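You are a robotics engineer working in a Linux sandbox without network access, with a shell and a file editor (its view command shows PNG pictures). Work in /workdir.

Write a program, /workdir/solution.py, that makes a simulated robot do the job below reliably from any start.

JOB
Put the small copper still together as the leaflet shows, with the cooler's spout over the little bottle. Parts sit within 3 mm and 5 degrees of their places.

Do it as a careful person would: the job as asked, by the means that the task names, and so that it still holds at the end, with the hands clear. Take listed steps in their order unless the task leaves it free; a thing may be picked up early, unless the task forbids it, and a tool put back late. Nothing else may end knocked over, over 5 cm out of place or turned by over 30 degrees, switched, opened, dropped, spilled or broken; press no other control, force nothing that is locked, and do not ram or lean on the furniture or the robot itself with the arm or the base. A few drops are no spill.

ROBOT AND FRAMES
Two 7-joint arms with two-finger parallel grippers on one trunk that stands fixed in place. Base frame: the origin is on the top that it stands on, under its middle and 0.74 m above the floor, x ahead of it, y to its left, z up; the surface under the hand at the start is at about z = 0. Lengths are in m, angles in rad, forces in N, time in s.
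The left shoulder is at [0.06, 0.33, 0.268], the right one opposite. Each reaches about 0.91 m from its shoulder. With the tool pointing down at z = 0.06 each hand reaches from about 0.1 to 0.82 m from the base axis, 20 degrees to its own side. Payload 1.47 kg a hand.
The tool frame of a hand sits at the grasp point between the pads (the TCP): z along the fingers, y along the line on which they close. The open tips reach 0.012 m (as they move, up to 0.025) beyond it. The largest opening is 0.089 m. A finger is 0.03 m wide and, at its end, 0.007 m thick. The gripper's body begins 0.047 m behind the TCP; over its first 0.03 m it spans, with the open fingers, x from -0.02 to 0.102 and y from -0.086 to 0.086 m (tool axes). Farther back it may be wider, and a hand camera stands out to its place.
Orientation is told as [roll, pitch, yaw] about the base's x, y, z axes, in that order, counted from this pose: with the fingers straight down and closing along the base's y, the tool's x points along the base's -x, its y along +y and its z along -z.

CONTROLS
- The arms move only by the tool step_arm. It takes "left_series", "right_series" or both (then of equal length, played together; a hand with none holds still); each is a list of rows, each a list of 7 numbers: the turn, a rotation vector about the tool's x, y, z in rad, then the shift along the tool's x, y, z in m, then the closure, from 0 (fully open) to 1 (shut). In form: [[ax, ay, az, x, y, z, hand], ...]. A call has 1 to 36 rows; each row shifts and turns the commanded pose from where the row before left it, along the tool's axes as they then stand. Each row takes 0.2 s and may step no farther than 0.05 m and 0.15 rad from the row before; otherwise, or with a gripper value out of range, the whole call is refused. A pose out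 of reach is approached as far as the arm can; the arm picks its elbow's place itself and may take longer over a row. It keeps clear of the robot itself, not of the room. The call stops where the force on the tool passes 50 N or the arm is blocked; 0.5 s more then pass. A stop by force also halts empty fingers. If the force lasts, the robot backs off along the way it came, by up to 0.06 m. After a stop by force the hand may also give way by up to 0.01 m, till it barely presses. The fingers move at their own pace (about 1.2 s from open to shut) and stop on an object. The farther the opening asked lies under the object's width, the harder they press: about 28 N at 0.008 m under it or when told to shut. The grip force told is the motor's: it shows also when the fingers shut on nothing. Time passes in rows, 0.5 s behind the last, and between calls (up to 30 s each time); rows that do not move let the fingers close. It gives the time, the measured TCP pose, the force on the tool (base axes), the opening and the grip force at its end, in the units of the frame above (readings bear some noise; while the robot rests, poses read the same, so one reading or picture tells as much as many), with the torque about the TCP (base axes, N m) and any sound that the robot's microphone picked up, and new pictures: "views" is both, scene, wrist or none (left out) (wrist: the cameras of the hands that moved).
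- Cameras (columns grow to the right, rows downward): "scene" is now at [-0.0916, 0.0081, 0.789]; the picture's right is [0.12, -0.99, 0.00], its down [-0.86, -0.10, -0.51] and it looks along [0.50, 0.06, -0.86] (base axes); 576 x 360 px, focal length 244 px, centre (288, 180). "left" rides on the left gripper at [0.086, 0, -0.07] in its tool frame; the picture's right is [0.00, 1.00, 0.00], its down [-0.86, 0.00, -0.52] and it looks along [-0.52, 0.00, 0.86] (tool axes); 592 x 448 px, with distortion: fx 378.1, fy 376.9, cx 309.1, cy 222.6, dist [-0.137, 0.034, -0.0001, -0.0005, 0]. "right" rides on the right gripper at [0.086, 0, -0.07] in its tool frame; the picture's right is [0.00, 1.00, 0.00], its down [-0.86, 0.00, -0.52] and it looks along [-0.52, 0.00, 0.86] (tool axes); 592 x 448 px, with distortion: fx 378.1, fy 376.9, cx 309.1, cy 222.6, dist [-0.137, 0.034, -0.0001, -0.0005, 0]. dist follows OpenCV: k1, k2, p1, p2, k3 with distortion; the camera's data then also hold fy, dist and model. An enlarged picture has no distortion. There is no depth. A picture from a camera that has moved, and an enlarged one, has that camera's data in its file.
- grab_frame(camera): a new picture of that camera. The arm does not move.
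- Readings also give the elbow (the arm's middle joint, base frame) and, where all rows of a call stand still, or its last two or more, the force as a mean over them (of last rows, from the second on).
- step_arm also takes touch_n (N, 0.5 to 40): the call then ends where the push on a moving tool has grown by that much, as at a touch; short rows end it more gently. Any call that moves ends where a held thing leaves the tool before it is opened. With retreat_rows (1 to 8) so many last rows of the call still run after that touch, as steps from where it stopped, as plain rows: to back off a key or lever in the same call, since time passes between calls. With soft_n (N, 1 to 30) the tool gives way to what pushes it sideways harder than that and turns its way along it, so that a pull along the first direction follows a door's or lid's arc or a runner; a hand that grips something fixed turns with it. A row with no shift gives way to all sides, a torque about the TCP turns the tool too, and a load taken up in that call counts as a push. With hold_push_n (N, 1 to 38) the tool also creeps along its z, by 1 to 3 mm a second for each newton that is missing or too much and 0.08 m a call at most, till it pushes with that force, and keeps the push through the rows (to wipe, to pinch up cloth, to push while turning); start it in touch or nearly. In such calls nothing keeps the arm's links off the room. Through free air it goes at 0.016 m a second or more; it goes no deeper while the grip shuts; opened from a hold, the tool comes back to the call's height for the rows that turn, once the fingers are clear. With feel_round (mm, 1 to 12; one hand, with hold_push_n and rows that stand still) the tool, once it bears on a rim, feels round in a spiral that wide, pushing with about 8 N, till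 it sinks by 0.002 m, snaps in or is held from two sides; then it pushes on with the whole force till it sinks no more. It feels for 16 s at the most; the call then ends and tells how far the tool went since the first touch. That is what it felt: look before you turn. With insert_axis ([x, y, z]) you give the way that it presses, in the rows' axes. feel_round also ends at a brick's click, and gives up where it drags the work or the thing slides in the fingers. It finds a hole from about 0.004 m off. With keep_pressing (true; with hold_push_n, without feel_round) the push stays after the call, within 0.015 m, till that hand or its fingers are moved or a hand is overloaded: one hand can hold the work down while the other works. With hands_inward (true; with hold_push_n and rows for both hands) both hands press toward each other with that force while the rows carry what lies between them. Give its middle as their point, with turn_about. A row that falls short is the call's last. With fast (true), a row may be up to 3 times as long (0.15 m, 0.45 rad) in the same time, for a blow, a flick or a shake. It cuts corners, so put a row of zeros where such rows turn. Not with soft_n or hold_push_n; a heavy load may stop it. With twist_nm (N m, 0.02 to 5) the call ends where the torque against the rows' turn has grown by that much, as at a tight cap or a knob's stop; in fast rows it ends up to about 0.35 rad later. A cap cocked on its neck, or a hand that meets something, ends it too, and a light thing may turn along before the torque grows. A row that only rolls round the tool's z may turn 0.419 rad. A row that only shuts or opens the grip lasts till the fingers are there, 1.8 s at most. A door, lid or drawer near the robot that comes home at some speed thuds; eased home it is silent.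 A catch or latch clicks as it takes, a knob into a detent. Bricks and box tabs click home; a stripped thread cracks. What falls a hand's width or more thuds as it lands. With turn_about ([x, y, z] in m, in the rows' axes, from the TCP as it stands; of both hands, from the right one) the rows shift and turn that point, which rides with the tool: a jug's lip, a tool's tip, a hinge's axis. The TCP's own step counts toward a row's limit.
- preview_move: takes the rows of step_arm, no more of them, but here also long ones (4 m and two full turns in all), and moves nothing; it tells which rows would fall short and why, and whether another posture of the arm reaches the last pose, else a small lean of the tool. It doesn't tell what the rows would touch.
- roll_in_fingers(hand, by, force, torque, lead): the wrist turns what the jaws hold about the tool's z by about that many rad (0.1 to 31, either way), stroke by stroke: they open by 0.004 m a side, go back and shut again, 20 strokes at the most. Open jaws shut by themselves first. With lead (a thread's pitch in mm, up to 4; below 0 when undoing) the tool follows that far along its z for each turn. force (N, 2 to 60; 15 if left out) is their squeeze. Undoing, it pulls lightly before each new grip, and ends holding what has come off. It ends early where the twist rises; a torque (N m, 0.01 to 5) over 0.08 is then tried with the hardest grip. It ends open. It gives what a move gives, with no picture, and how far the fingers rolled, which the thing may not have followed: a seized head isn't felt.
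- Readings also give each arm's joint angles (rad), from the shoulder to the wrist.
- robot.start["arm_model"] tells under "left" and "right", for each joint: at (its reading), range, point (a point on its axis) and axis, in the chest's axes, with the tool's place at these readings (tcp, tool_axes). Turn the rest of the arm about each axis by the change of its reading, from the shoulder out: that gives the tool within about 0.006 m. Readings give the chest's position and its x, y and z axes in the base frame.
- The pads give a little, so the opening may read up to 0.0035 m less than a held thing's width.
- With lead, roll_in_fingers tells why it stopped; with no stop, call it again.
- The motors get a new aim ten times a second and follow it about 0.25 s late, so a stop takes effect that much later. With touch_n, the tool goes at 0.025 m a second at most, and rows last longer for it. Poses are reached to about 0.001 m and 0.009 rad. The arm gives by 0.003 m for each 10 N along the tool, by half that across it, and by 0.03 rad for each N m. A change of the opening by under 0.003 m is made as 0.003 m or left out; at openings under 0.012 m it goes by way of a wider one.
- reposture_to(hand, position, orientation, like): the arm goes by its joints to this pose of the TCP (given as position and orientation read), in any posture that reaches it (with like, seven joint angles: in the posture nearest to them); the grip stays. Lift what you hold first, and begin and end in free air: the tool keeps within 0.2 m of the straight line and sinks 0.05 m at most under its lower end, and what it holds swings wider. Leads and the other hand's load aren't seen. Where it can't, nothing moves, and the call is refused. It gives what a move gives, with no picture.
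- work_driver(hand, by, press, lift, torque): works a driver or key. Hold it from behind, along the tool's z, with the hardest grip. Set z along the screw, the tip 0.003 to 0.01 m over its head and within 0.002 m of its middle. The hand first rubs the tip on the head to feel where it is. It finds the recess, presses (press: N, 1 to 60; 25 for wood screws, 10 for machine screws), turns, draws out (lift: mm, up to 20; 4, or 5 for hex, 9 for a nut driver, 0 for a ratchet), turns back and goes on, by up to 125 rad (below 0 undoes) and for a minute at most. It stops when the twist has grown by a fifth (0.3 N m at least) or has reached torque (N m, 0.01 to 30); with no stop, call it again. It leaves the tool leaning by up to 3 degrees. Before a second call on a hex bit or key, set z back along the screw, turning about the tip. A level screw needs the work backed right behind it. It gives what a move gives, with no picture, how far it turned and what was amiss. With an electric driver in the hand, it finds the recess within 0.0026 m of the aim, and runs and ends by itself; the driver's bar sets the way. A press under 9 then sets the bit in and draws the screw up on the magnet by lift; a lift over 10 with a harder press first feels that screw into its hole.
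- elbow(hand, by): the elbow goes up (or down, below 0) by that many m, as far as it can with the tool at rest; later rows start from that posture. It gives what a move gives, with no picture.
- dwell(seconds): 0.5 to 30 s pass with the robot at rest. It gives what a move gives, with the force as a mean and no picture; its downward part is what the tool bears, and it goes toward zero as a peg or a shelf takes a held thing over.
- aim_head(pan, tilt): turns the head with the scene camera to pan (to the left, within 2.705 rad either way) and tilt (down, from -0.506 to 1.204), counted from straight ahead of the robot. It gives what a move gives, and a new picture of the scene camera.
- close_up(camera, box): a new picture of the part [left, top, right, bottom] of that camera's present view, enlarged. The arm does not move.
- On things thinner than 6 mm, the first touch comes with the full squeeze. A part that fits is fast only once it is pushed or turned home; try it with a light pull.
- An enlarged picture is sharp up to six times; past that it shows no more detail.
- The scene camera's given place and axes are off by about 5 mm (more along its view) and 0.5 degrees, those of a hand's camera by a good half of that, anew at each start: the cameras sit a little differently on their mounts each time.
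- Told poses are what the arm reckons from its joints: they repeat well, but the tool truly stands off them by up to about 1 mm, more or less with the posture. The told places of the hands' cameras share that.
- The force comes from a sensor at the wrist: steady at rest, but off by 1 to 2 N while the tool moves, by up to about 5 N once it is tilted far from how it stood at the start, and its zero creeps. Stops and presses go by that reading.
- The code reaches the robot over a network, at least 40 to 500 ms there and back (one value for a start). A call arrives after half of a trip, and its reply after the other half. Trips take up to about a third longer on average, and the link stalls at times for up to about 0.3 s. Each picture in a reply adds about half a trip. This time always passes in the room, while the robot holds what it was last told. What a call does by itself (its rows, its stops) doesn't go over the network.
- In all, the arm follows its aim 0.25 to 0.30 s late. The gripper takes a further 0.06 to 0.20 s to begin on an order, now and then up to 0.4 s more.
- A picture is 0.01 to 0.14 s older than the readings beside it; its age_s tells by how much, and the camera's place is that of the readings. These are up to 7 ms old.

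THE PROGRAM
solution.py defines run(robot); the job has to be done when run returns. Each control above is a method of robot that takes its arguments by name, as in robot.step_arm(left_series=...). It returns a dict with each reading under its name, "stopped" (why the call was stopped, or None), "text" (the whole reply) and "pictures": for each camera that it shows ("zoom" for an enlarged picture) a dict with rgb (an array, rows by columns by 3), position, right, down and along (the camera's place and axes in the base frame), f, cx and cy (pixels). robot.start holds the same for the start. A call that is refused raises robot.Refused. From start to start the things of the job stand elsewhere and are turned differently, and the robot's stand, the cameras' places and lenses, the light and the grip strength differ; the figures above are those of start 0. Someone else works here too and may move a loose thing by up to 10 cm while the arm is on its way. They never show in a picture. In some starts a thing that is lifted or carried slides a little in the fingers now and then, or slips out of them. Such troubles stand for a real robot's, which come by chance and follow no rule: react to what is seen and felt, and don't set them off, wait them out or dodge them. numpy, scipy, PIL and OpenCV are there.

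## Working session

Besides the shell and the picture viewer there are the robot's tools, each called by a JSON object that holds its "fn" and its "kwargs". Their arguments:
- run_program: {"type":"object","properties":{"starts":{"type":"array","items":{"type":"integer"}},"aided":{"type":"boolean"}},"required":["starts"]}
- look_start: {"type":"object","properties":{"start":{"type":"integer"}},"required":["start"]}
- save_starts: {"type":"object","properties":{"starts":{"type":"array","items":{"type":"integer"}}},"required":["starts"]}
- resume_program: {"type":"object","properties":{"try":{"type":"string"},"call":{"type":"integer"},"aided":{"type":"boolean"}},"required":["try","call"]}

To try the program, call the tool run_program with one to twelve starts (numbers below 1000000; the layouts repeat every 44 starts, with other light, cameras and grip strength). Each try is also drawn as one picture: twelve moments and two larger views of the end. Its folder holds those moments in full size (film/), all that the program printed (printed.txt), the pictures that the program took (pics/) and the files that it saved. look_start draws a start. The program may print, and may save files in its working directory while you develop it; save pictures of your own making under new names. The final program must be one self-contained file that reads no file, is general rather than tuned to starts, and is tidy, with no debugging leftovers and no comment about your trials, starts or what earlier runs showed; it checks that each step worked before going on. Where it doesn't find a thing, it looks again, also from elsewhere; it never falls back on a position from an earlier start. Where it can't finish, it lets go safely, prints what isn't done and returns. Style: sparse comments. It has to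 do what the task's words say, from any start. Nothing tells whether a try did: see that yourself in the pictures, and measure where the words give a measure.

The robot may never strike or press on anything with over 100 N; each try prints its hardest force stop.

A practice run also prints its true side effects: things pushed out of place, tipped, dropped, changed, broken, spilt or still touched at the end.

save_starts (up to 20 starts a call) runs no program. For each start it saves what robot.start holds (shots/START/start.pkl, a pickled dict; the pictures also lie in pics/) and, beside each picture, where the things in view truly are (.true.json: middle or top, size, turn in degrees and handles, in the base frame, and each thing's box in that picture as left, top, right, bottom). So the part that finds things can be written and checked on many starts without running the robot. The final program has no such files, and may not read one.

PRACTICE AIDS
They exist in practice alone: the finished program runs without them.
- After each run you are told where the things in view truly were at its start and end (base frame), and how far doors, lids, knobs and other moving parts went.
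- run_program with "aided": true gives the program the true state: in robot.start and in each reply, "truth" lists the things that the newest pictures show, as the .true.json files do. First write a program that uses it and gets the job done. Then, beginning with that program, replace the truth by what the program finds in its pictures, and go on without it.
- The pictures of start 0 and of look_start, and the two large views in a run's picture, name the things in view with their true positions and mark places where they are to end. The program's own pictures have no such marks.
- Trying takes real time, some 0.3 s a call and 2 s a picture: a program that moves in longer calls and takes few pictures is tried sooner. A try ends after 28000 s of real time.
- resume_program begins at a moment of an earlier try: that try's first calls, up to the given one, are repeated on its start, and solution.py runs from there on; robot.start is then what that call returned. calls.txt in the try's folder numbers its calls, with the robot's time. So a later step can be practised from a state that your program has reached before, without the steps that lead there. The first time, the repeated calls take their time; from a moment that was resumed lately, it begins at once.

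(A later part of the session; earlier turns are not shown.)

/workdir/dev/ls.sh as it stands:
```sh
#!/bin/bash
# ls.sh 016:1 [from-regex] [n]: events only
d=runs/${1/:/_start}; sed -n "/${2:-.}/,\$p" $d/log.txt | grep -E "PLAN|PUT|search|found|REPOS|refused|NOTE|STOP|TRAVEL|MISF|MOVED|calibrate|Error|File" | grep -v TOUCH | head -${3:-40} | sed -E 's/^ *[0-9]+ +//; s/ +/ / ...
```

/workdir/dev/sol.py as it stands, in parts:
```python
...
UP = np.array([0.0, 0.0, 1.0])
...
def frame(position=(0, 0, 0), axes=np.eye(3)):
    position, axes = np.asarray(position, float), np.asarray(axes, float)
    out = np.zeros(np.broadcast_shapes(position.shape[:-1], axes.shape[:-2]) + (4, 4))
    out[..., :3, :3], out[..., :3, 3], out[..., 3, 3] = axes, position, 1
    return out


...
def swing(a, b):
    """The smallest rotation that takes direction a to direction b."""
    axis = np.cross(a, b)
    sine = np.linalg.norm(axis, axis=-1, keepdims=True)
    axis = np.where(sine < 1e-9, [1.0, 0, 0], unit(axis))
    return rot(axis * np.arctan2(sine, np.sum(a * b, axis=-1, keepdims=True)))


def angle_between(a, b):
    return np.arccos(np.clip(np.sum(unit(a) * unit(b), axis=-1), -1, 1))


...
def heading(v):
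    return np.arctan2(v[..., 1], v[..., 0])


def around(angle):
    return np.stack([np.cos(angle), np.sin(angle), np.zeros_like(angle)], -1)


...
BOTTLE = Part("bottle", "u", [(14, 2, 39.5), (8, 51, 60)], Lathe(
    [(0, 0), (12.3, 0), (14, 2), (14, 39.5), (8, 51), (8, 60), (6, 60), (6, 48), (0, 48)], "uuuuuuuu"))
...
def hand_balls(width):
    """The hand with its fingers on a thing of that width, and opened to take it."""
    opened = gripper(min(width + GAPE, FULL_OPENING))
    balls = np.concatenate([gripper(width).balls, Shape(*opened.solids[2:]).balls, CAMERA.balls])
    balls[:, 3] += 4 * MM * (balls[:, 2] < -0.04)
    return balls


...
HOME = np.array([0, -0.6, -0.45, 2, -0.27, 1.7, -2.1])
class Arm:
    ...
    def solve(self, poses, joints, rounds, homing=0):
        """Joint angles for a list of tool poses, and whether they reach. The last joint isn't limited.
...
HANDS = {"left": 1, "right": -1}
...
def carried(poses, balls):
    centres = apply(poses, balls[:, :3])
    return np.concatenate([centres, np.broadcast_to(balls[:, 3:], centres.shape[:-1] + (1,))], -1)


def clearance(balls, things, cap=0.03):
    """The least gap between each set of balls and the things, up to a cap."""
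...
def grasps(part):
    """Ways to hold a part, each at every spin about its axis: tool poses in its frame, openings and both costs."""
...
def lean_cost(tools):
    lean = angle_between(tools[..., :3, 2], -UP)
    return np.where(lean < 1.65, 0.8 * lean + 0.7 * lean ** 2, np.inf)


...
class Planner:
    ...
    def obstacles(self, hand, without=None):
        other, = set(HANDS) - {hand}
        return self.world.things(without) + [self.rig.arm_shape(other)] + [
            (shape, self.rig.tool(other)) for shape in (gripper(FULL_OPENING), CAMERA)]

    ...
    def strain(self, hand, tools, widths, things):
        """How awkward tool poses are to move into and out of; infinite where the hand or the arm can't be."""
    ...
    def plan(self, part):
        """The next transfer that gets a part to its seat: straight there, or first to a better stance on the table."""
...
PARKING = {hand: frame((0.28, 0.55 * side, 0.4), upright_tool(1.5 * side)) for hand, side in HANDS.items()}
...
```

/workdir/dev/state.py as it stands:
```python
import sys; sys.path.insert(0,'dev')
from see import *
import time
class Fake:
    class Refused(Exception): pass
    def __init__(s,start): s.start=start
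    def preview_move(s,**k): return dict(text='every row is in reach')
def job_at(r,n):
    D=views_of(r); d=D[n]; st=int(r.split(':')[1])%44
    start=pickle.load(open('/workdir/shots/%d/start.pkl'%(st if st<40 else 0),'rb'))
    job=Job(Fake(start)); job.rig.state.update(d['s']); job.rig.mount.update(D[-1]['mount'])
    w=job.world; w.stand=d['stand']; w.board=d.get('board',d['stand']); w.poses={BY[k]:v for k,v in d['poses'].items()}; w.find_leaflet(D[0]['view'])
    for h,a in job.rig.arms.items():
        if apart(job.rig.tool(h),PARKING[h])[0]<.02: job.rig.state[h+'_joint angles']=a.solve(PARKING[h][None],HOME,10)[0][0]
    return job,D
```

{"fn": "run_program", "kwargs": {"starts": [7,9,13,14,17,20,22,23], "aided": true}}

```text
start 7: the program ran to its end; ended at 823 s after 399 calls; force stops 0; side effects: none; picture: runs/021_start7/film.png
truly, at the start (base frame, m): spirit burner middle [0.256, 0.255, 0.034], turned 113.0 degrees; fire drum middle [0.193, 0.359, 0.028], turned -114.0 degrees; copper boiler middle [0.463, 0.289, 0.054], turned 88.0 degrees; brass lavender column middle [0.455, 0.398, 0.038], turned -176.0 degrees; copper onion head middle [0.263, -0.042, 0.049], turned -90.0 degrees; little bottle middle [0.212, -0.184, 0.03], turned 90.0 degrees; copper cooler middle [0.313, -0.2, 0.06], turned -90.0 degrees; swan neck pipe middle [0.44, -0.135, 0.061], turned -90.0 degrees; still leaflet middle [0.611, -0.108, 0.133], turned -90.0 degrees; still stand middle [0.355, 0.115, 0.072], turned -90.0 degrees; still board middle [0.365, 0.115, 0.032], turned -90.0 degrees
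truly, at the end (base frame, m): fire drum middle [0.361, 0.173, 0.052], turned -76.0 degrees; copper boiler middle [0.361, 0.174, 0.112], turned 90.0 degrees; brass lavender column middle [0.361, 0.174, 0.168], turned -168.0 degrees; copper onion head middle [0.36, 0.173, 0.219], turned -98.0 degrees; little bottle middle [0.319, 0.044, 0.054], turned 159.0 degrees; copper cooler middle [0.36, 0.045, 0.17], turned -90.0 degrees; swan neck pipe middle [0.368, 0.11, 0.251], turned -83.0 degrees
truly, parts that move: egg timer dial turns from 0 (shut) to 300 (open) degrees: 0 at the start, 0 to 0 on the way, 0 at the end; fruit cabinet fifth third drawer slides from 0 (shut) to 296 (open) mm: 0 at the start, 0 to 0 on the way, 0 at the end
The still is assembled.

start 9: the program ran to its end; ended at 470 s after 245 calls; force stops 0; side effects: none; picture: runs/021_start9/film.png
truly, at the start (base frame, m): spirit burner middle [0.225, 0.255, 0.034], turned 73.0 degrees; fire drum middle [0.231, 0.449, 0.034], turned -106.0 degrees; copper boiler middle [0.464, 0.259, 0.048], turned 39.0 degrees; brass lavender column middle [0.42, 0.393, 0.038], turned -147.0 degrees; copper onion head middle [0.255, -0.105, 0.049], turned -90.0 degrees; little bottle middle [0.21, -0.187, 0.042], turned 14.0 degrees; copper cooler middle [0.263, -0.25, 0.06], turned -90.0 degrees; swan neck pipe middle [0.39, -0.185, 0.061], turned -90.0 degrees; still leaflet middle [0.57, -0.152, 0.133], turned -89.0 degrees; still stand middle [0.305, 0.065, 0.072], turned -90.0 degrees; still board middle [0.315, 0.065, 0.032], turned -90.0 degrees
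truly, at the end (base frame, m): spirit burner middle [0.31, 0.125, 0.04], turned 75.0 degrees; fire drum middle [0.31, 0.124, 0.052], turned -167.0 degrees; copper boiler middle [0.31, 0.123, 0.112], turned 85.0 degrees; brass lavender column middle [0.309, 0.124, 0.168], turned -144.0 degrees; copper onion head middle [0.31, 0.124, 0.219], turned -97.0 degrees; little bottle middle [0.269, -0.005, 0.054], turned 74.0 degrees; copper cooler middle [0.31, -0.005, 0.17], turned -90.0 degrees; swan neck pipe middle [0.318, 0.06, 0.251], turned -83.0 degrees
truly, parts that move: egg timer dial turns from 0 (shut) to 300 (open) degrees: 0 at the start, 0 to 0 on the way, 0 at the end; fruit cabinet fifth third drawer slides from 0 (shut) to 296 (open) mm: 0 at the start, 0 to 0 on the way, 0 at the end
The still is assembled.

start 13: the program ran to its end; ended at 1069 s after 484 calls; force stops 0; side effects: none; picture: runs/021_start13/film.png
truly, at the start (base frame, m): spirit burner middle [0.278, 0.301, 0.034], turned -99.0 degrees; fire drum middle [0.224, 0.381, 0.035], turned -122.0 degrees; copper boiler middle [0.399, 0.308, 0.054], turned -107.0 degrees; brass lavender column middle [0.476, 0.417, 0.038], turned -27.0 degrees; copper onion head middle [0.241, -0.004, 0.049], turned 101.0 degrees; little bottle middle [0.219, -0.112, 0.03], turned -25.0 degrees; copper cooler middle [0.313, -0.2, 0.06], turned -90.0 degrees; swan neck pipe middle [0.44, -0.135, 0.061], turned -90.0 degrees; still leaflet middle [0.624, -0.184, 0.133], turned -87.0 degrees; still stand middle [0.355, 0.115, 0.072], turned -90.0 degrees; still board middle [0.365, 0.115, 0.032], turned -90.0 degrees
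truly, at the end (base frame, m): spirit burner middle [0.361, 0.177, 0.04], turned -77.0 degrees; fire drum middle [0.361, 0.177, 0.052], turned -122.0 degrees; copper boiler middle [0.361, 0.177, 0.112], turned -104.0 degrees; brass lavender column middle [0.361, 0.176, 0.168], turned -24.0 degrees; copper onion head middle [0.361, 0.177, 0.219], turned 101.0 degrees; little bottle middle [0.324, 0.045, 0.054], turned -23.0 degrees; copper cooler middle [0.364, 0.047, 0.17], turned -88.0 degrees; swan neck pipe middle [0.372, 0.111, 0.251], turned -81.0 degrees
truly, parts that move: fruit cabinet fifth third drawer slides from 0 (shut) to 296 (open) mm: 0 at the start, 0 to 0 on the way, 0 at the end; egg timer dial turns from 0 (shut) to 300 (open) degrees: 0 at the start, 0 to 0 on the way, 0 at the end
The still is assembled.

start 14: the program ran to its end; ended at 782 s after 378 calls; force stops 0; side effects: none; picture: runs/021_start14/film.png
truly, at the start (base frame, m): spirit burner middle [0.25, 0.275, 0.034], turned 44.0 degrees; fire drum middle [0.179, 0.419, 0.034], turned -20.0 degrees; copper boiler middle [0.463, 0.206, 0.048], turned -10.0 degrees; brass lavender column middle [0.348, 0.378, 0.038], turned -23.0 degrees; copper onion head middle [0.428, 0.105, 0.049], turned 76.0 degrees; little bottle middle [0.171, -0.222, 0.03], turned -55.0 degrees; copper cooler middle [0.263, -0.25, 0.06], turned -90.0 degrees; swan neck pipe middle [0.39, -0.185, 0.061], turned -90.0 degrees; still stand middle [0.305, 0.065, 0.072], turned -90.0 degrees; still board middle [0.315, 0.065, 0.032], turned -90.0 degrees; still leaflet middle [0.578, -0.259, 0.133], turned -89.0 degrees; egg timer dial middle [0.85, 0.288, 0.184], turned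 to 0.0 degrees (shut 0.0, open 300.0)
truly, at the end (base frame, m): fire drum middle [0.31, 0.125, 0.052], turned -6.0 degrees; copper boiler middle [0.31, 0.124, 0.112], turned 30.0 degrees; brass lavender column middle [0.309, 0.125, 0.168], turned 4.0 degrees; copper onion head middle [0.31, 0.124, 0.219], turned 76.0 degrees; little bottle middle [0.269, -0.006, 0.054], turned 26.0 degrees; copper cooler middle [0.31, -0.006, 0.17], turned -90.0 degrees; swan neck pipe middle [0.318, 0.06, 0.251], turned -83.0 degrees
truly, parts that move: egg timer dial turns from 0 (shut) to 300 (open) degrees: 0 at the start, 0 to 0 on the way, 0 at the end; fruit cabinet fifth third drawer slides from 0 (shut) to 296 (open) mm: 0 at the start, 0 to 0 on the way, 0 at the end
The still is assembled.

start 17: the program ran to its end; ended at 678 s after 338 calls; force stops 0; side effects: none; picture: runs/021_start17/film.png
truly, at the start (base frame, m): spirit burner middle [0.277, 0.277, 0.034], turned 102.0 degrees; fire drum middle [0.157, 0.242, 0.028], turned -65.0 degrees; copper boiler middle [0.342, 0.155, 0.054], turned 170.0 degrees; brass lavender column middle [0.427, 0.262, 0.038], turned 42.0 degrees; copper onion head middle [0.207, -0.205, 0.049], turned 137.0 degrees; little bottle middle [0.261, -0.281, 0.042], turned -139.0 degrees; copper cooler middle [0.263, -0.35, 0.06], turned -90.0 degrees; swan neck pipe middle [0.39, -0.285, 0.061], turned -90.0 degrees; still leaflet middle [0.57, -0.302, 0.133], turned -86.0 degrees; still stand middle [0.305, -0.035, 0.072], turned -90.0 degrees; still board middle [0.315, -0.035, 0.032], turned -90.0 degrees
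truly, at the end (base frame, m): fire drum middle [0.311, 0.025, 0.052], turned -173.0 degrees; copper boiler middle [0.311, 0.025, 0.112], turned 171.0 degrees; brass lavender column middle [0.311, 0.026, 0.168], turned 44.0 degrees; copper onion head middle [0.311, 0.025, 0.219], turned 143.0 degrees; little bottle middle [0.269, -0.106, 0.054], turned -77.0 degrees; copper cooler middle [0.311, -0.105, 0.17], turned -90.0 degrees; swan neck pipe middle [0.319, -0.04, 0.251], turned -82.0 degrees
truly, parts that move: fruit cabinet fifth third drawer slides from 0 (shut) to 296 (open) mm: 0 at the start, 0 to 0 on the way, 0 at the end
The still is assembled.

start 20: the program ran to its end; ended at 509 s after 233 calls; force stops 0; side effects: none; picture: runs/021_start20/film.png
truly, at the start (base frame, m): spirit burner middle [0.198, 0.085, 0.034], turned -127.0 degrees; fire drum middle [0.215, 0.445, 0.035], turned 3.0 degrees; copper boiler middle [0.462, 0.26, 0.048], turned -61.0 degrees; brass lavender column middle [0.33, 0.318, 0.038], turned 87.0 degrees; copper onion head middle [0.199, -0.119, 0.049], turned -173.0 degrees; little bottle middle [0.162, -0.191, 0.03], turned 101.0 degrees; copper cooler middle [0.263, -0.25, 0.06], turned -90.0 degrees; swan neck pipe middle [0.39, -0.185, 0.061], turned -90.0 degrees; still leaflet middle [0.575, -0.266, 0.133], turned -88.0 degrees; still stand middle [0.305, 0.065, 0.072], turned -90.0 degrees; still board middle [0.315, 0.065, 0.032], turned -90.0 degrees
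truly, at the end (base frame, m): fire drum middle [0.31, 0.124, 0.052], turned -32.0 degrees; copper boiler middle [0.31, 0.124, 0.112], turned -21.0 degrees; brass lavender column middle [0.311, 0.124, 0.168], turned 88.0 degrees; copper onion head middle [0.311, 0.124, 0.219], turned -173.0 degrees; little bottle middle [0.268, -0.005, 0.054], turned -126.0 degrees; copper cooler middle [0.31, -0.005, 0.17], turned -91.0 degrees; swan neck pipe middle [0.319, 0.06, 0.251], turned -83.0 degrees
truly, parts that move: fruit cabinet fifth third drawer slides from 0 (shut) to 296 (open) mm: 0 at the start, 0 to 0 on the way, 0 at the end
The still is assembled.

start 22: the program ran to its end; ended at 844 s after 392 calls; force stops 0; side effects: none; picture: runs/021_start22/film.png
truly, at the start (base frame, m): spirit burner middle [0.246, 0.143, 0.034], turned -144.0 degrees; fire drum middle [0.249, 0.282, 0.04], turned 12.0 degrees; copper boiler middle [0.489, 0.175, 0.054], turned 93.0 degrees; brass lavender column middle [0.425, 0.315, 0.038], turned -90.0 degrees; copper onion head middle [0.146, -0.15, 0.024], turned -143.0 degrees; little bottle middle [0.26, -0.225, 0.042], turned 82.0 degrees; copper cooler middle [0.346, -0.17, 0.06], turned 30.0 degrees; swan neck pipe middle [0.44, -0.235, 0.061], turned -90.0 degrees; still stand middle [0.355, 0.015, 0.072], turned -90.0 degrees; still leaflet middle [0.62, -0.278, 0.133], turned -87.0 degrees; still board middle [0.365, 0.015, 0.032], turned -90.0 degrees
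truly, at the end (base frame, m): fire drum middle [0.36, 0.074, 0.052], turned 7.0 degrees; copper boiler middle [0.36, 0.074, 0.112], turned 98.0 degrees; brass lavender column middle [0.36, 0.074, 0.168], turned -88.0 degrees; copper onion head middle [0.359, 0.073, 0.219], turned 55.0 degrees; little bottle middle [0.318, -0.055, 0.054], turned -64.0 degrees; copper cooler middle [0.36, -0.055, 0.17], turned -90.0 degrees; swan neck pipe middle [0.368, 0.009, 0.251], turned -82.0 degrees
truly, parts that move: fruit cabinet fifth third drawer slides from 0 (shut) to 296 (open) mm: 0 at the start, 0 to 0 on the way, 0 at the end
The still is assembled.

start 23: the program ran to its end; ended at 711 s after 338 calls; force stops 0; side effects: none; picture: runs/021_start23/film.png
truly, at the start (base frame, m): spirit burner middle [0.21, 0.267, 0.034], turned 34.0 degrees; fire drum middle [0.205, 0.375, 0.04], turned 119.0 degrees; copper boiler middle [0.363, 0.27, 0.054], turned 156.0 degrees; brass lavender column middle [0.428, 0.373, 0.038], turned 174.0 degrees; copper onion head middle [0.255, -0.105, 0.049], turned -90.0 degrees; little bottle middle [0.172, -0.185, 0.03], turned -111.0 degrees; copper cooler middle [0.263, -0.25, 0.06], turned -90.0 degrees; swan neck pipe middle [0.39, -0.185, 0.061], turned -90.0 degrees; still leaflet middle [0.566, -0.246, 0.133], turned -92.0 degrees; still stand middle [0.305, 0.065, 0.072], turned -90.0 degrees; still board middle [0.315, 0.065, 0.032], turned -90.0 degrees
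truly, at the end (base frame, m): spirit burner middle [0.31, 0.125, 0.04], turned 2.0 degrees; fire drum middle [0.31, 0.126, 0.052], turned 115.0 degrees; copper boiler middle [0.311, 0.125, 0.112], turned 154.0 degrees; brass lavender column middle [0.311, 0.125, 0.168], turned 169.0 degrees; copper onion head middle [0.311, 0.124, 0.219], turned -89.0 degrees; little bottle middle [0.173, -0.231, 0.014], turned -178.0 degrees; copper cooler middle [0.263, -0.25, 0.06], turned -90.0 degrees; swan neck pipe middle [0.39, -0.185, 0.061], turned -90.0 degrees
truly, parts that move: fruit cabinet fifth third drawer slides from 0 (shut) to 296 (open) mm: 0 at the start, 0 to 0 on the way, 0 at the end; egg timer dial turns from 0 (shut) to 300 (open) degrees: 0 at the start, 0 to 0 on the way, 0 at the end
Stopped: the bottle won't go into place. Not in place: bottle, cooler, pipe.
```

```bash
cd /workdir && bash dev/ls.sh 021:23 "PUT head" 80; echo; for s in 7 9 13 14 17 20 22; do echo == $s; grep -E "ELBOW|REPOST|TRAVEL|STOP|NOTE|STAGING|False|lost|NOT|None|MISFITS|lower (inf|[0-9][0-9])|MOVED" runs/021_start$s/log.txt | grep -v TOUCH | sed -E 's/ +/ /g' | cut -c1-170; done
```

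```text
149 PUT head True misfit 0.34 [0.9 -0.4 0.] [0. -0. 0.1]
150 PLAN bottle 10s l w16 c1.7 pick (171 -186 73) cam 175 place (268 -5 97) cam -180
158 STOP step_arm stopped in row 1 (left hand): the held thing left the tool
158 TRAVEL FAILED left (268 -5 127) cam -180 [0.6 0.5 0.8 2. -0.4 0.9 -1.6]
164 PUT bottle False misfit inf lost
185 search ['bottle'] 
185 found bottle (172.0 -201.4 15.0) tilt 90.7 to -88 score 0.90 |err [0. -0.4 0.6] tilt 90 yaw -178.0
185 PLAN bottle 65s None
205 search ['bottle'] 
205 found bottle (172.1 -201.3 15.0) tilt 90.9 to -88 score 0.90 |err [0.2 -0.3 0.5] tilt 90 yaw -178.0
205 PLAN bottle 47s None
226 search ['bottle'] 
226 found bottle (172.0 -201.4 15.0) tilt 90.9 to -88 score 0.90 |err [0.1 -0.4 0.6] tilt 90 yaw -178.0
226 PLAN bottle 45s None
246 search ['bottle'] 
246 found bottle (171.9 -201.3 15.3) tilt 91.0 to -88 score 0.89 |err [0. -0.3 0.7] tilt 90 yaw -178.0

== 7
 545 107 PUT boiler False misfit 0.93 [ 2.2 -1.7 0. ] mm [-0. -0. 0.3] deg
 576 115 MISFITS 0.14 0.09 0.84 91.86 97.43 84.69 90.89 105.98
 656 142 STOP step_arm stopped in row 8 (left hand): the held thing left the tool
 656 142 TRAVEL FAILED left (360 174 217) lean 0 to -180 cam 30 [-0.1 -0.4 0.3 2.5 0.1 1. 0.6]
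 669 148 PUT column False misfit inf lost
 843 190 ELBOW miss 101 room 60 [-110.8 159. 441. ] [-0.6 -1. 1.4 2.2 1. 1.4 1.5]
 962 225 PUT bottle False misfit 0.96 [-2.9 -0.3 0. ] mm [-0. -0. 60.2] deg
 999 233 MISFITS 0.14 0.09 0.54 0.46 0.41 0.15 90.89 105.98
1311 302 MISFITS 0.14 0.09 0.59 0.40 0.43 0.17 0.13 0.15
== 9
 210 26 ELBOW miss 34 room 60 [-33.9 -84. 405.8] [-1. -1. 1.8 1.5 1. 1.4 1.1]
 347 61 PUT drum False misfit 0.77 [ 2.1 -1. 0. ] mm [ -0. 0. -59.8] deg
 392 69 MISFITS 0.17 0.71 71.32 106.14 97.13 63.97 90.95 105.98
 800 193 MISFITS 0.17 0.71 0.77 0.47 0.32 0.04 0.06 0.18
== 13
 516 89 STOP step_arm stopped in row 1 (left hand): the held thing left the tool
 517 90 STOP step_arm stopped in row 1 (left hand): the held thing left the tool
 530 95 PUT column False misfit inf lost
 569 108 ELBOW miss 152 room 60 [ 50. -193.1 531.9] [-1.1 -0.4 1.9 1.5 0.2 1.3 0.6]
 680 137 ELBOW miss 41 room 60 [-149.2 165.9 402. ] [-0.5 -1.2 1.2 2.4 1. 1.5 0.8]
 811 173 PUT bottle False misfit 0.82 [ 2.5 -0.2 0. ] mm [ 0. 0. -0.2] deg
 857 181 MISFITS 0.37 0.34 0.28 0.24 0.43 0.15 90.82 105.98
 959 204 ELBOW miss 21 room 60 [ -50. -569.9 406. ] [-2.1 1.2 2.5 1.9 -0.8 2.2 -1.4]
1025 213 STOP step_arm stopped in row 1 (right hand): the held thing left the tool
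1025 213 TRAVEL FAILED right (376 45 213) lean 0 to -180 cam 165 [ 0.5 -0.2 -0.2 2.6 -0.1 0.7 -2.4]
1053 222 PUT cooler False misfit inf lost
1183 251 STOP step_arm stopped in row 9 (right hand): the held thing left the tool
1183 251 NOTE heard: thud
1183 251 TRAVEL FAILED right (376 45 256) lean 0 to -180 cam 120 [ 0.5 -0.1 0.3 2. 0. 1.2 -1.3]
1201 257 PUT cooler False misfit inf lost
1304 277 PLAN cooler 20s l w54 c7.5 pick (365 -38 61) lean 43 to -111 cam -83 place (365 398 56) lean 75 to 105 cam -75 STAGING cooler
1385 296 PUT cooler True misfit inf lost
1442 311 ELBOW miss 154 room 60 [ 48.9 -192.1 531.2] [-1.1 -0.4 1.9 1.5 0.2 1.3 0.6]
1481 318 stock STAND MOVED 0.54 3.2 pipe 0.86 bott 1.23 head 0.77 | undone 2
1522 326 ELBOW miss 29 room 60 [-207.1 199. 256.9] [-0.3 -1.6 1.6 2.7 1.3 0.6 0.3]
1655 363 MISFITS 0.00 0.00 0.27 0.32 0.22 0.10 0.24 0.29
== 14
 352 51 STOP step_arm stopped in row 8 (left hand): the held thing left the tool
 352 51 TRAVEL FAILED left (313 130 106) lean 30 to 60 cam 60 [-0.5 -0.5 0.4 2.8 0.6 1.3 0.3]
 370 57 PUT drum False misfit inf lost
 590 125 STOP step_arm stopped in row 6 (left hand): the held thing left the tool
 590 125 TRAVEL FAILED left (310 125 217) lean 0 to -180 cam 30 [-0.4 -0.7 0.4 2.7 0.3 1. 0.4]
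 603 131 PUT column False misfit inf lost
 642 144 ELBOW miss 20 room 60 [ 39.2 -238.1 550. ] [-0.8 -0.3 1.5 1.7 0.1 1.2 0.6]
 712 159 STOP step_arm stopped in row 10 (left hand): the held thing left the tool
 712 159 NOTE heard: thud
 712 159 TRAVEL FAILED left (310 125 217) lean 0 to -180 cam 75 [-0.5 -1. 0.8 2.6 0.7 1.4 1.2]
 731 165 PUT column False misfit inf lost
 776 178 ELBOW miss 26 room 60 [ 39. -235.1 549. ] [-0.8 -0.3 1.5 1.7 0.1 1.3 0.6]
 798 184 ELBOW miss 22 room 60 [ -38.1 -581.2 394. ] [-2.1 1.3 2.5 1.9 -0.8 2.2 -1.4]
1190 288 MISFITS 0.18 0.14 0.32 0.24 0.37 0.35 0.16 0.16
== 17
 275 33 ELBOW miss 22 room 60 [ -37. -164.3 495.2] [-0.8 -0.7 1.6 2.3 0.8 1. 1.1]
 335 46 ELBOW miss 329 room 60 [ 109.1 -202. 531.9] [1.1 0.3 0.2 2.1 0.1 0.6 2.5]
 521 105 ELBOW miss 46 room 60 [-54.1 130. 456.1] [-0.8 -0.8 1.8 1.7 0.8 1.3 0.5]
 534 111 STOP step_arm stopped in row 4 (left hand): the held thing left the tool
 534 111 TRAVEL FAILED left (310 26 295) lean 0 to -180 cam -15 [-0.8 -0.8 1.8 1.7 0.8 1.2 0.5]
 547 117 PUT head False misfit inf lost
 635 145 STOP step_arm stopped in row 1 (left hand): the held thing left the tool
 661 153 PUT head False misfit inf lost
 840 195 ELBOW miss 24 room 60 [-43.8 109.9 440.3] [-0.9 -0.9 1.9 1.8 1. 0.9 -0.4]
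 857 201 ELBOW miss 71 room 60 [-81.1 166.8 472.9] [-0.6 -0.8 1.8 2.2 0.7 0.8 0.7]
1042 259 MISFITS 0.30 0.28 0.38 0.34 0.23 0.54 0.19 0.08
== 20
 79 17 ELBOW miss 25 room 60 [ 36.1 -238.1 550.1] [-0.7 -0.3 1.5 1.7 0.1 1.2 0.6]
 268 26 ELBOW miss 43 room 60 [-125.9 -181. 447.2] [-0.5 -0.9 1.5 2.2 1. 1.3 0.1]
 624 122 ELBOW miss 236 room 60 [-107. 180.9 464.1] [-0.5 -0.8 1.7 2.2 1.2 1. 1.9]
 873 185 MISFITS 0.27 0.33 0.56 0.60 0.59 0.77 0.03 0.19
== 22
 632 104 PLAN head 115s l w58 c8.8 pick (156 -149 36) lean 6 to 38 cam -178 place (416 289 49) lean 6 to -52 cam 92 STAGING head
 730 125 PLAN head 29s l w58 c6.0 pick (414 300 49) lean 40 to 87 cam 93 place (313 312 43) lean 75 to 75 cam -105 STAGING head
 842 153 STOP step_arm stopped in row 9 (left hand): the held thing left the tool
 842 153 NOTE heard: thud
 842 153 TRAVEL FAILED left (361 80 293) lean 15 to 75 cam 75 [-0.4 -0.6 0.6 2.3 0.5 1.5 1.1]
 857 159 PUT head False misfit inf lost
1058 216 PUT bottle True misfit inf lost
1367 294 ELBOW miss 56 room 60 [ 84. -622.2 318.9] [-1.6 1.6 2.7 1.8 -1. 2.7 -1. ]
1416 304 MISFITS 0.44 0.22 0.35 0.27 0.40 0.22 0.24 0.26
```

```bash
cd /workdir && for s in 7 13 14 17 22 23; do echo == $s; grep -B7 -E "left the tool" runs/021_start$s/log.txt | grep -E "PLAN|grip . 0|left the|go . [0-9]+  " | sed -E 's/ +/ /g; s/off .* deg F/F/' | cut -c1-150; done; echo; for r in 016 017 018 020; do for d in runs/${r}_*; do echo -n "$(basename $d):$(grep -c 'left the tool' $d/log.txt) "; done; done
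```

```text
== 7
 642 136 go l 23 (456 397 132) lean 0 to -169 cam 32 F [ 0.1 -0.5 0.2] w72.7 
 645 138 go l 1 (455 399 122) lean 0 to -90 cam 32 F [ 0.2 -0.1 0.2] w72.7 
 650 140 grip l 0 ->52.8 F [ 0.1 -0.3 0.1]
 652 141 go l 1 (455 399 88) lean 0 to -89 cam 32 F [-0.1 -0.6 -0.9] w52.8 
 656 142 STOP step_arm stopped in row 8 (left hand): the held thing left the tool
== 13
 497 82 PLAN column 6s l w53 c0.7 pick (475 418 57) lean 0 to -0 cam 23 place (358 175 187) lean 0 to -180 cam 30
 503 84 go l 22 (475 418 132) lean 0 to -0 cam 23 F [ 0.1 -0.2 0.3] w72.9 
 506 86 go l 1 (476 416 122) lean 0 to -90 cam 23 F [ 0. -0.2 0.2] w72.9 
 512 88 grip l 0 ->52.8 F [ 0. -0.2 0.4]
 516 89 STOP step_arm stopped in row 1 (left hand): the held thing left the tool
 516 89 go l 1 (476 417 87) lean 0 to 113 cam 23 F [ 0. -0.2 0.2] w0.0 SHORT
 517 90 STOP step_arm stopped in row 1 (left hand): the held thing left the tool
1008 207 go r 19 (381 -198 148) lean 0 to -91 cam 164 F [-0.7 -0.2 0.1] w74.1 
1012 209 go r 1 (380 -197 138) lean 0 to -138 cam 164 F [-0.8 0. 0.2] w74.1 
1019 211 grip r 0 ->54.3 F [-0.7 -0.1 0.4]
1021 212 go r 1 (381 -198 113) lean 0 to 30 cam 165 F [-0.8 -0.1 0.1] w54.3 
1025 213 STOP step_arm stopped in row 1 (right hand): the held thing left the tool
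1158 245 go r 18 (384 -197 191) lean 0 to -108 cam 114 F [-0.5 -0.4 0.3] w37.5 
1163 247 go r 1 (384 -197 181) lean 0 to 33 cam 115 F [-0.6 0. 0.4] w37.5 
1172 249 grip r 0 ->17.1 F [-1.2 -0.5 4.8]
1177 250 go r 2 (384 -197 162) lean 0 to -180 cam 115 F [-0.4 0. -1.9] w16.8 
1183 251 STOP step_arm stopped in row 9 (right hand): the held thing left the tool
== 14
 333 45 go l 23 (195 456 121) lean 27 to 64 cam 28 F [0.4 0.4 0.4] w77.9 
 337 47 go l 1 (194 453 112) lean 27 to 64 cam 28 F [0.2 0.4 0.4] w77.9 
 343 49 grip l 0 ->57.2 F [0.1 0.5 0.6]
 345 50 go l 1 (180 427 84) lean 27 to 64 cam 28 F [ 0.2 0.6 -0.7] w57.2 
 352 51 STOP step_arm stopped in row 8 (left hand): the held thing left the tool
 576 119 go l 23 (348 378 132) lean 0 to 85 cam 34 F [0.3 0.2 0.3] w72.7 
 579 121 go l 1 (348 378 122) lean 0 to 89 cam 34 F [0.1 0. 0.6] w72.7 
 585 123 grip l 0 ->52.4 F [0. 0.1 0.6]
 586 124 go l 1 (349 378 87) lean 0 to -177 cam 34 F [ 0.4 0.3 -0.9] w52.4 
 590 125 STOP step_arm stopped in row 6 (left hand): the held thing left the tool
 695 153 go l 28 (326 380 132) lean 0 to 90 cam 72 F [0. 0.2 0.5] w72.4 
 699 155 go l 1 (326 380 122) lean 0 to 154 cam 72 F [0.1 0. 0.6] w72.4 
 705 157 grip l 0 ->52.7 F [ 0. -0.1 0.6]
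 706 158 go l 1 (326 380 87) lean 0 to -180 cam 72 F [ 0.3 0.2 -0.6] w52.7 
 712 159 STOP step_arm stopped in row 10 (left hand): the held thing left the tool
== 17
 521 105 go l 27 (207 -204 170) lean 0 to 94 cam -17 F [-0.1 0. 0.1] w38.4 
 524 107 go l 1 (207 -205 160) lean 0 to -174 cam -17 F [ 0. -0.2 0.2] w38.4 
 529 109 grip l 0 ->16.3 F [ 0. -0.1 0.3]
 531 110 go l 1 (206 -204 124) lean 0 to 147 cam -17 F [-0.1 -0.1 -0.9] w16.3 
 534 111 STOP step_arm stopped in row 4 (left hand): the held thing left the tool
 624 139 go l 28 (209 -195 127) lean 0 to 125 cam -102 F [ 0.1 -0.2 0.3] w78.0 
 627 141 go l 1 (208 -195 117) lean 0 to -100 cam -102 F [0. 0.2 0.2] w78.0 
 633 143 grip l 0 ->57.5 F [0. 0.2 0.4]
 634 144 go l 1 (208 -195 82) lean 0 to 32 cam -103 F [ 0.3 -0.4 -0.1] w52.4 
 635 145 STOP step_arm stopped in row 1 (left hand): the held thing left the tool
== 22
 825 147 go l 22 (331 312 165) lean 15 to 30 cam 30 F [-0.6 -0.2 0.5] w37.4 
 829 149 go l 1 (330 310 156) lean 15 to 30 cam 30 F [-0.7 -0.2 0.3] w37.4 
 835 151 grip l 0 ->17.1 F [-0.5 0.1 4. ]
 837 152 go l 1 (315 302 124) lean 15 to 31 cam 30 F [ 0. -0.1 -0.7] w17.1 
 842 153 STOP step_arm stopped in row 9 (left hand): the held thing left the tool
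== 23
 668 152 go l 28 (171 -186 148) lean 0 to 90 cam 175 F [-0.3 -0.1 0.7] w35.3 
 671 154 go l 1 (171 -185 138) lean 0 to -90 cam 175 F [-0.1 -0.2 0.6] w35.3 
 677 156 grip l 0 ->15.5 F [-0.4 -0.1 0.9]
 678 157 go l 1 (171 -186 103) lean 0 to -5 cam 175 F [-0.3 -0.4 0.4] w15.5 
 680 158 STOP step_arm stopped in row 1 (left hand): the held thing left the tool

016_start0:0 016_start1:2 016_start2:0 016_start25:1 016_start34:0 016_start38:0 016_start5:0 016_start8:1 017_start1:1 017_start10:0 017_start15:1 017_start2:0 017_start25:0 017_start38:0 017_start4:0 017_start5:0 018_start1:0 018_start10:0 018_start11:0 018_start15:1 018_start16:0 018_start18:0 018_start19:0 018_start2:0 020_start1:0 020_start10:0 020_start12:2 020_start21:0 020_start24:0 020_start3:0 020_start39:0 020_start6:0 
```

```bash
cd /workdir && cat dev/plan4.py; echo ------; cat dev/plan5.py; grep -n "search" runs/021_start23/log.txt | tail -3 | cut -c1-150
```

```text
import sys; sys.path.insert(0,'dev')
from state import *
def _t(T): return '(%.0f %.0f %.0f) lean %.0f to %.0f cam %.0f'%(*T[:3,3]*1e3,np.degrees(angle_between(T[:3,2],-UP)),np.degrees(heading(-T[:3,2])),np.degrees(heading(T[:3,0])))
job,D=job_at(sys.argv[1],int(sys.argv[2])); part=BY[sys.argv[3]]; P=job.planner
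o=Planner.rehearse; t0=time.time()
def reh(s,tr):
    r=o(s,tr); pick=s.world.poses[tr.part]@tr.grasp
    print('%3.0f'%(time.time()-t0),tr.hand[0],'w%.0f c%.1f'%(tr.width*1e3,tr.cost),_t(pick),'->',_t(tr.goal@tr.grasp),'OK' if r[0] is not None else 'PLACE' if r[1] else 'PICK',flush=True); return r
Planner.rehearse=reh
oc=Planner.choose
def ch(s,part,goals,*a,**k):
    print('%3.0f'%(time.time()-t0),'choose',len(goals)); return oc(s,part,goals,*a,**k)
Planner.choose=ch
r=P.plan(part); print(bool(r),time.time()-t0)
------
# random drops of a part with the earlier ones seated: can it be brought to its seat?
import sys; sys.path.insert(0,'dev')
from state import *
def _t(T): return '(%.0f %.0f %.0f) l%.0f'%(*T[:3,3]*1e3,np.degrees(angle_between(T[:3,2],-UP)))
part=BY[sys.argv[1]]; R=np.random.default_rng(int(sys.argv[3]) if len(sys.argv)>3 else 0)
RUNS=(('018:10',11),('018:18',11),('018:1',11),('018:2',11),('018:11',11))
for k in range(int(sys.argv[2])):
    r,n=RUNS[k%5]; job,D=job_at(r,n); P=job.planner; w=job.world
    for p in PARTS[:PARTS.index(part)]: w.poses[p]=w.seat(p)
    for h in HANDS: job.rig.state[h+'_position']=PARKING[h][:3,3]; job.rig.state[h+'_joint angles']=job.rig.arms[h].solve(PARKING[h][None],HOME,10)[0][0]; job.rig.state[h+'_orientation']=[0,0,1.5*HANDS[h]]
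    while True:
        spot=apply(w.stand,[R.uniform(-.2,.2),R.uniform(-.3,.3),0])
        if part is PIPE: axes=rot(R.uniform(0,7)*UP)@rot([0,np.pi/2,0])@rot(R.choice([-1.52,1.52])*UP)
        else: axes=rot(R.uniform(0,7)*UP)@rot([0,float(sys.argv[4]) if len(sys.argv)>4 else np.pi/2,0])@rot(R.uniform(0,7)*UP*(part is not COOLER)+1.57*UP)
        pose=rested(part.shape,(frame(spot,axes)@frame(-part.shape.middle))[None],w.ground)[0]
        b=carried(pose,part.shape.balls)
        if np.ptp(w.ground(b[:,:3]))==0 and clearance(b,[t for t in w.things(part) if t[0] not in (FURNITURE,BOARD)])>0.002: break
    w.poses[part]=pose; t0=time.time(); out=[]
    for i in range(4):
        pl=P.plan(part)
        if not pl: out.append('NONE'); break
        tr=pl[0]; out.append('%s%s c%.1f %s>%s'%(tr.hand[0],'' if tr.part is part else ' '+tr.part.name,tr.cost,_t(w.poses[tr.part]@tr.grasp),_t(tr.goal@tr.grasp))); w.poses[tr.part]=tr.goal
        if w.misfit(part)<1: out.append('OK'); break
    print(k,r,(spot[:2]*1e3).round(),'to %.0f'%np.degrees(heading(pose[:3,2])),'%.0fs'%(time.time()-t0),*out,sep=' | ',flush=True)
214: 920 205 search ['bottle'] views [60, 61, 62, 63, 64, 65, 66, 67, 68]
230:1054 226 search ['bottle'] views [69, 70, 71, 72, 73, 74, 75, 76, 77]
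246:1202 246 search ['bottle'] views [78, 79, 80, 81, 82, 83, 84, 85, 86]
```

View /workdir/runs/021_start23/film.png

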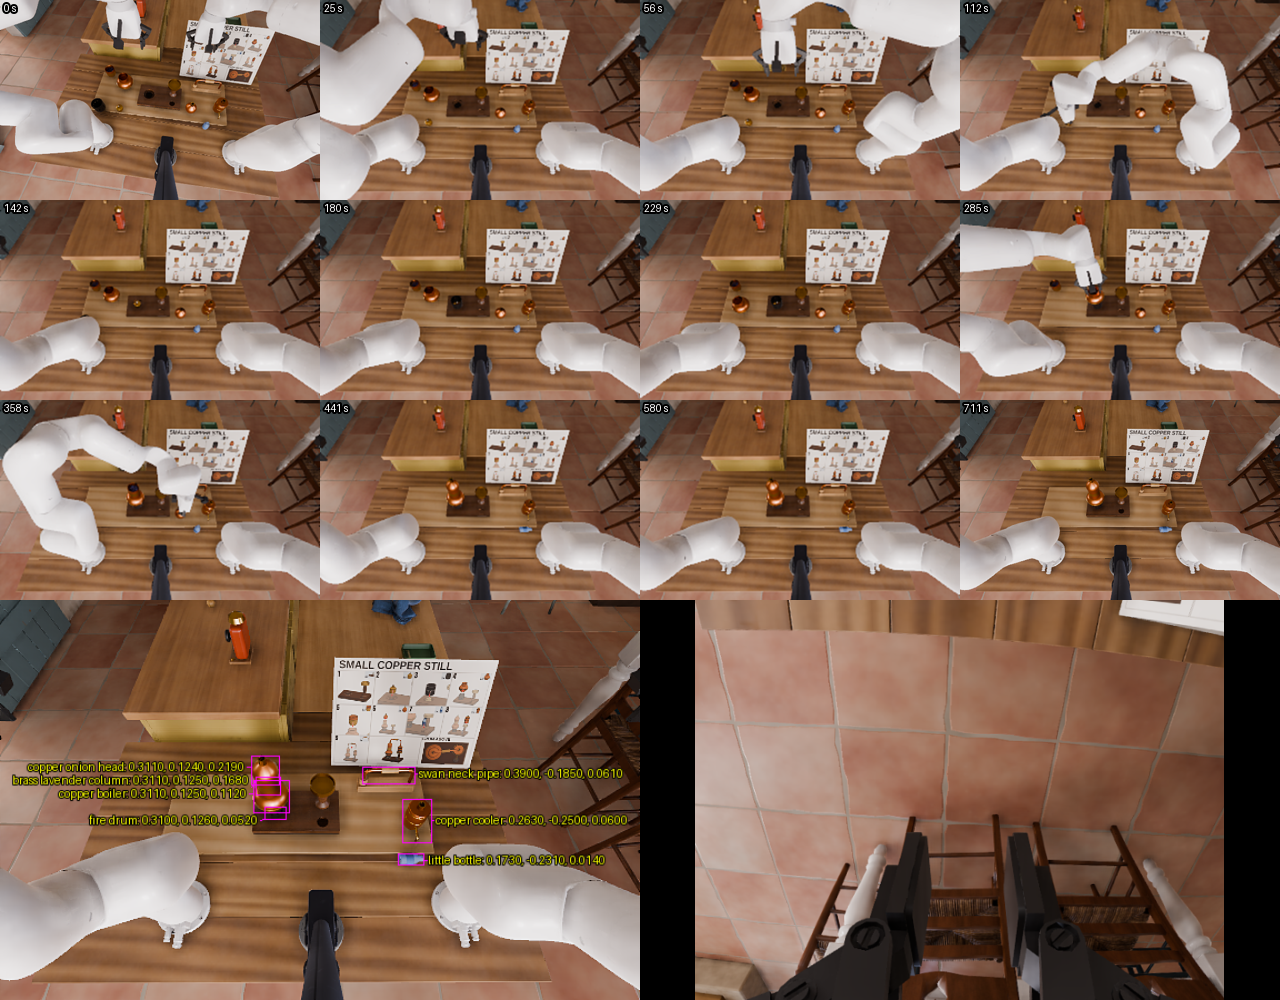

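```bash
cd /workdir && cat > /tmp/p23.py <<'EOF'
import sys; sys.path.insert(0,'dev')
from state import *
def _t(T): return '(%.0f %.0f %.0f) lean %.0f to %.0f cam %.0f'%(*T[:3,3]*1e3,np.degrees(angle_between(T[:3,2],-UP)),np.degrees(heading(-T[:3,2])),np.degrees(heading(T[:3,0])))
job,D=job_at('021:23',86); P=job.planner; w=job.world
w.poses[BOTTLE]=frame((0.172,-0.2013,0.0145),swing(UP,around(np.radians(-88.))))
for h in HANDS: job.rig.state[h+'_position']=PARKING[h][:3,3]; job.rig.state[h+'_joint angles']=job.rig.arms[h].solve(PARKING[h][None],HOME,10)[0][0]; job.rig.state[h+'_orientation']=[0,0,1.5*HANDS[h]]
held,widths,costs,side=grasps(BOTTLE); picks=(w.poses[BOTTLE]@held).reshape(-1,4,4); widths=widths.ravel(); c=(costs+side).ravel()+lean_cost(picks)
ok=np.isfinite(c); picks,widths,c=picks[ok],widths[ok],c[ok]; print(len(c))
for h in HANDS:
    th=P.obstacles(h,BOTTLE)
    g=np.array([clearance(carried(picks[widths==x],hand_balls(x)),th) for x in np.unique(widths)],dtype=object); print(h,[(x>0.0015).sum() for x in g])
    s=P.strain(h,picks,widths,th); i=np.argsort(s+c)[:8]; print(np.isfinite(s).sum())
    for j in i: print('  ',widths[j],'%.1f %.1f'%(c[j],s[j]),_t(picks[j]))
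o=Planner.rehearse; t0=time.time()
def reh(s,tr):
    r=o(s,tr); pick=s.world.poses[tr.part]@tr.grasp
    print('%3.0f'%(time.time()-t0),tr.hand[0],'w%.0f c%.1f'%(tr.width*1e3,tr.cost),_t(pick),'->',_t(tr.goal@tr.grasp),'OK' if r[0] is not None else 'PLACE' if r[1] else 'PICK',flush=True); return r
Planner.rehearse=reh
print(bool(P.plan(BOTTLE)))
EOF
python3 /tmp/p23.py; grep -c refused runs/021_start23/log.txt; grep refused runs/021_start23/log.txt | head -5 | cut -c1-330
```

```text
4560
left [np.int64(0), np.int64(4)]
0
   0.028 3.9 inf (173 -218 14) lean 90 to 92 cam 2
   0.028 3.9 inf (173 -218 14) lean 90 to 92 cam 2
   0.028 3.9 inf (173 -218 14) lean 90 to 92 cam 2
   0.028 3.9 inf (173 -218 14) lean 90 to 92 cam 2
   0.028 3.9 inf (173 -218 14) lean 90 to 92 cam 2
   0.028 3.9 inf (173 -218 14) lean 90 to 92 cam 2
   0.028 3.9 inf (173 -218 14) lean 90 to 92 cam 2
   0.028 3.9 inf (173 -218 14) lean 90 to 92 cam -178
right [np.int64(0), np.int64(4)]
0
   0.028 3.9 inf (173 -218 14) lean 90 to 92 cam 2
   0.028 3.9 inf (173 -218 14) lean 90 to 92 cam 2
   0.028 3.9 inf (173 -218 14) lean 90 to 92 cam 2
   0.028 3.9 inf (173 -218 14) lean 90 to 92 cam 2
   0.028 3.9 inf (173 -218 14) lean 90 to 92 cam 2
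   0.028 3.9 inf (173 -218 14) lean 90 to 92 cam 2
   0.028 3.9 inf (173 -218 14) lean 90 to 92 cam 2
   0.028 3.9 inf (173 -218 14) lean 90 to 92 cam -178
False
3
 245  24     preview refused r at (210 244 200) lean 15 to -88 cam 92 of 33 right hand would fall short: row ..32 (row 25: the arm would meet the other arm; short by 0.016 m and 0.0 rad; another posture of the arm reaches the last pose)
 248  24     preview refused r at (210 244 200) lean 15 to -88 cam 92 of 33 right hand would fall short: row 25 (row 25: the arm would meet the robot's body; short by 0.026 m and 0.0 rad; another posture of the arm reaches the last pose)
 250  24     preview refused r at (210 244 200) lean 15 to -88 cam 92 of 33 right hand would fall short: row 25 (row 25: the arm would meet the other arm; short by 0.012 m and 0.0 rad; another posture of the arm reaches the last pose)
```

```bash
cd /workdir && for d in runs/01[6-8]_* runs/02*; do awk -v r=$(basename $d) '/left the tool/{f=1} f&&/found/{print r,$0; f=0}' $d/log.txt; done | sed -E 's/ +/ /g' | cut -c1-150; bash dev/ls.sh 021:13 "PUT bottle" 60
```

```text
016_start1 431 72 found burner (359.2 31.7 21.7) tilt 13.1 to -88 score 0.91 |err [-0.6 -0.2 0.9] tilt 12 yaw 154.0
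016_start1 715 142 found boiler (475.5 77.6 12.0) tilt 0.0 to -10 score 0.88 |err [ 0.5 -0.4 -0.2] tilt 0 yaw 93.0
016_start25 847 151 found column NOT
016_start8 618 108 found column (323.9 382.2 12.0) tilt 0.0 to 90 score 0.94 |err [-0.1 0.2 0. ] tilt 0 yaw -113.0
017_start1 744 128 found head NOT
017_start15 371 56 found burner (348.3 207.1 12.0) tilt 0.0 to 171 score 0.90 |err [-0.7 1.1 -0.3] tilt 0 yaw -132.0
018_start15 504 74 found drum (208.2 374.3 0.0) tilt 0.0 to 134 score 1.09 |err [-1.8 0.3 -0.4] tilt 0 yaw 10.0
020_start12 518 98 found boiler (373.5 270.9 12.0) tilt 0.0 to 164 score 0.96 |err [ 0.5 -0.1 -0.2] tilt 0 yaw 74.0
020_start12 1082 229 found pipe (389.9 -125.9 117.0) tilt 101.6 to 89 score 0.78 |err [ 1.2 -0.9 1.3] tilt 11 yaw -90.0
021_start13 601 115 found column (471.8 429.1 12.0) tilt 0.0 to 81 score 0.90 |err [-1.2 1.1 0. ] tilt 0 yaw -20.0
021_start13 1131 243 found cooler (383.5 -197.5 12.0) tilt 0.0 to -108 score 0.78 |err [0.4 1.1 0.1] tilt 0 yaw -95.0
021_start13 1284 277 found cooler (367.1 7.1 67.4) tilt 115.2 to -88 score 0.49 |err [ 29.8 -17.5 -10.2] tilt 65 yaw -134.0
021_start14 447 78 found drum (274.7 337.5 12.0) tilt 0.0 to -178 score 1.13 |err [-0.3 -0.5 -0.4] tilt 0 yaw -6.0
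021_start14 676 151 found column (326.4 379.8 12.0) tilt 0.0 to 90 score 0.93 |err [0.4 0.8 0. ] tilt 0 yaw 0.0
021_start14 814 185 found column (291.8 269.1 12.0) tilt 0.0 to 66 score 0.96 |err [-0.2 0.1 0. ] tilt 0 yaw -13.0
021_start17 610 137 found head (208.8 -194.7 12.0) tilt 0.0 to 125 score 0.96 |err [-0.2 0.3 0. ] tilt 0 yaw 142.0
021_start17 732 174 found head (210.7 -198.8 12.0) tilt 0.0 to -3 score 0.97 |err [-0.3 0.2 -0. ] tilt 0 yaw 149.0
021_start22 927 179 found head (331.0 207.9 12.0) tilt 0.0 to 66 score 0.99 |err [-1. -0.1 0. ] tilt 0 yaw 55.0
021_start23 773 185 found bottle (172.0 -201.4 15.0) tilt 90.7 to -88 score 0.90 |err [ 0. -0.4 0.6] tilt 90 yaw -178.0
021_start7 746 168 found column (429.1 304.8 12.0) tilt 0.0 to -167 score 0.90 |err [ 0.1 -1.2 0. ] tilt 0 yaw -168.0
173 PUT bottle False misfit 0.82 [2.5 -0.2 0.] [0. 0. -0.2]
181 MISFITS 0.37 0.34 0.28 0.24 0.43 0.15 90.82 105.98
181 PLAN cooler 21s l w54 c1.4 pick (329 -200 73) cam -91 place (376 45 183) cam -90
205 search ['cooler'] 
205 found cooler (381.1 -198.3 12.0) tilt 0.0 to -91 score 0.78 |err [0.8 1. 0.1] tilt 0 yaw -91.0
205 PLAN cooler 16s r w54 c1.6 pick (381 -198 73) cam 164 place (376 45 183) cam 165
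213 STOP step_arm stopped in row 1 (right hand): the held thing left the tool
213 TRAVEL FAILED right (376 45 213) cam 165 [0.5 -0.2 -0.2 2.6 -0.1 0.7 -2.4]
222 PUT cooler False misfit inf lost
243 search ['cooler'] 
243 found cooler (383.5 -197.5 12.0) tilt 0.0 to -108 score 0.78 |err [0.4 1.1 0.1] tilt 0 yaw -95.0
243 PLAN cooler 20s r w18 c2.4 pick (384 -197 116) cam 114 place (376 45 226) cam 120
251 STOP step_arm stopped in row 9 (right hand): the held thing left the tool
251 NOTE heard: thud
251 TRAVEL FAILED right (376 45 256) cam 120 [0.5 -0.1 0.3 2. 0. 1.2 -1.3]
257 PUT cooler False misfit inf lost
277 search ['cooler'] 
277 found cooler (367.1 7.1 67.4) tilt 115.2 to -88 score 0.49 |err [29.8 -17.5 -10.2] tilt 65 yaw -134.0
277 PLAN cooler 20s l w54 c7.5 pick (365 -38 61) lean 43 to -111 cam -83 place (365 398 56) lean 75 to 105 cam -75 STAGING cooler
296 PUT cooler True misfit inf lost
318 calibrate True 9 (357.3 117.0 0.2) tilt 0.0 to 0 [-3.4 -1.6 -0.2] [0. 0. -1.5] left [0.3 0.3 -4.] [-0.2 0.1 -0.] right [-1.6 1.9 -3.4] [-0. -0. 0.
318 search ['cooler'] 
318 found cooler (302.9 465.7 41.5) tilt 91.6 to -66 score 0.67 |err [-0.6 1.4 -0.8] tilt 90 yaw -156.0
318 stock STAND MOVED 0.54 3.2 pipe 0.86 bott 1.23 head 0.77 | undone 2
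318 PLAN cooler 16s l w54 c4.8 pick (324 415 52) lean 33 to -82 cam -60 place (369 47 177) lean 60 to -179 cam 1
336 PUT cooler True misfit 0.16 [-0.4 -0.2 0.] [-0. 0. 0.5]
337 PLAN pipe 7s l w18 c1.7 pick (435 -131 112) lean 21 to 134 cam -94 place (367 115 302) lean 21 to 143 cam -85
355 PUT pipe True misfit 0.35 [1. -0.4 0.] [-0. 0. -0.3]
363 MISFITS 0.00 0.00 0.27 0.32 0.22 0.10 0.24 0.29
```

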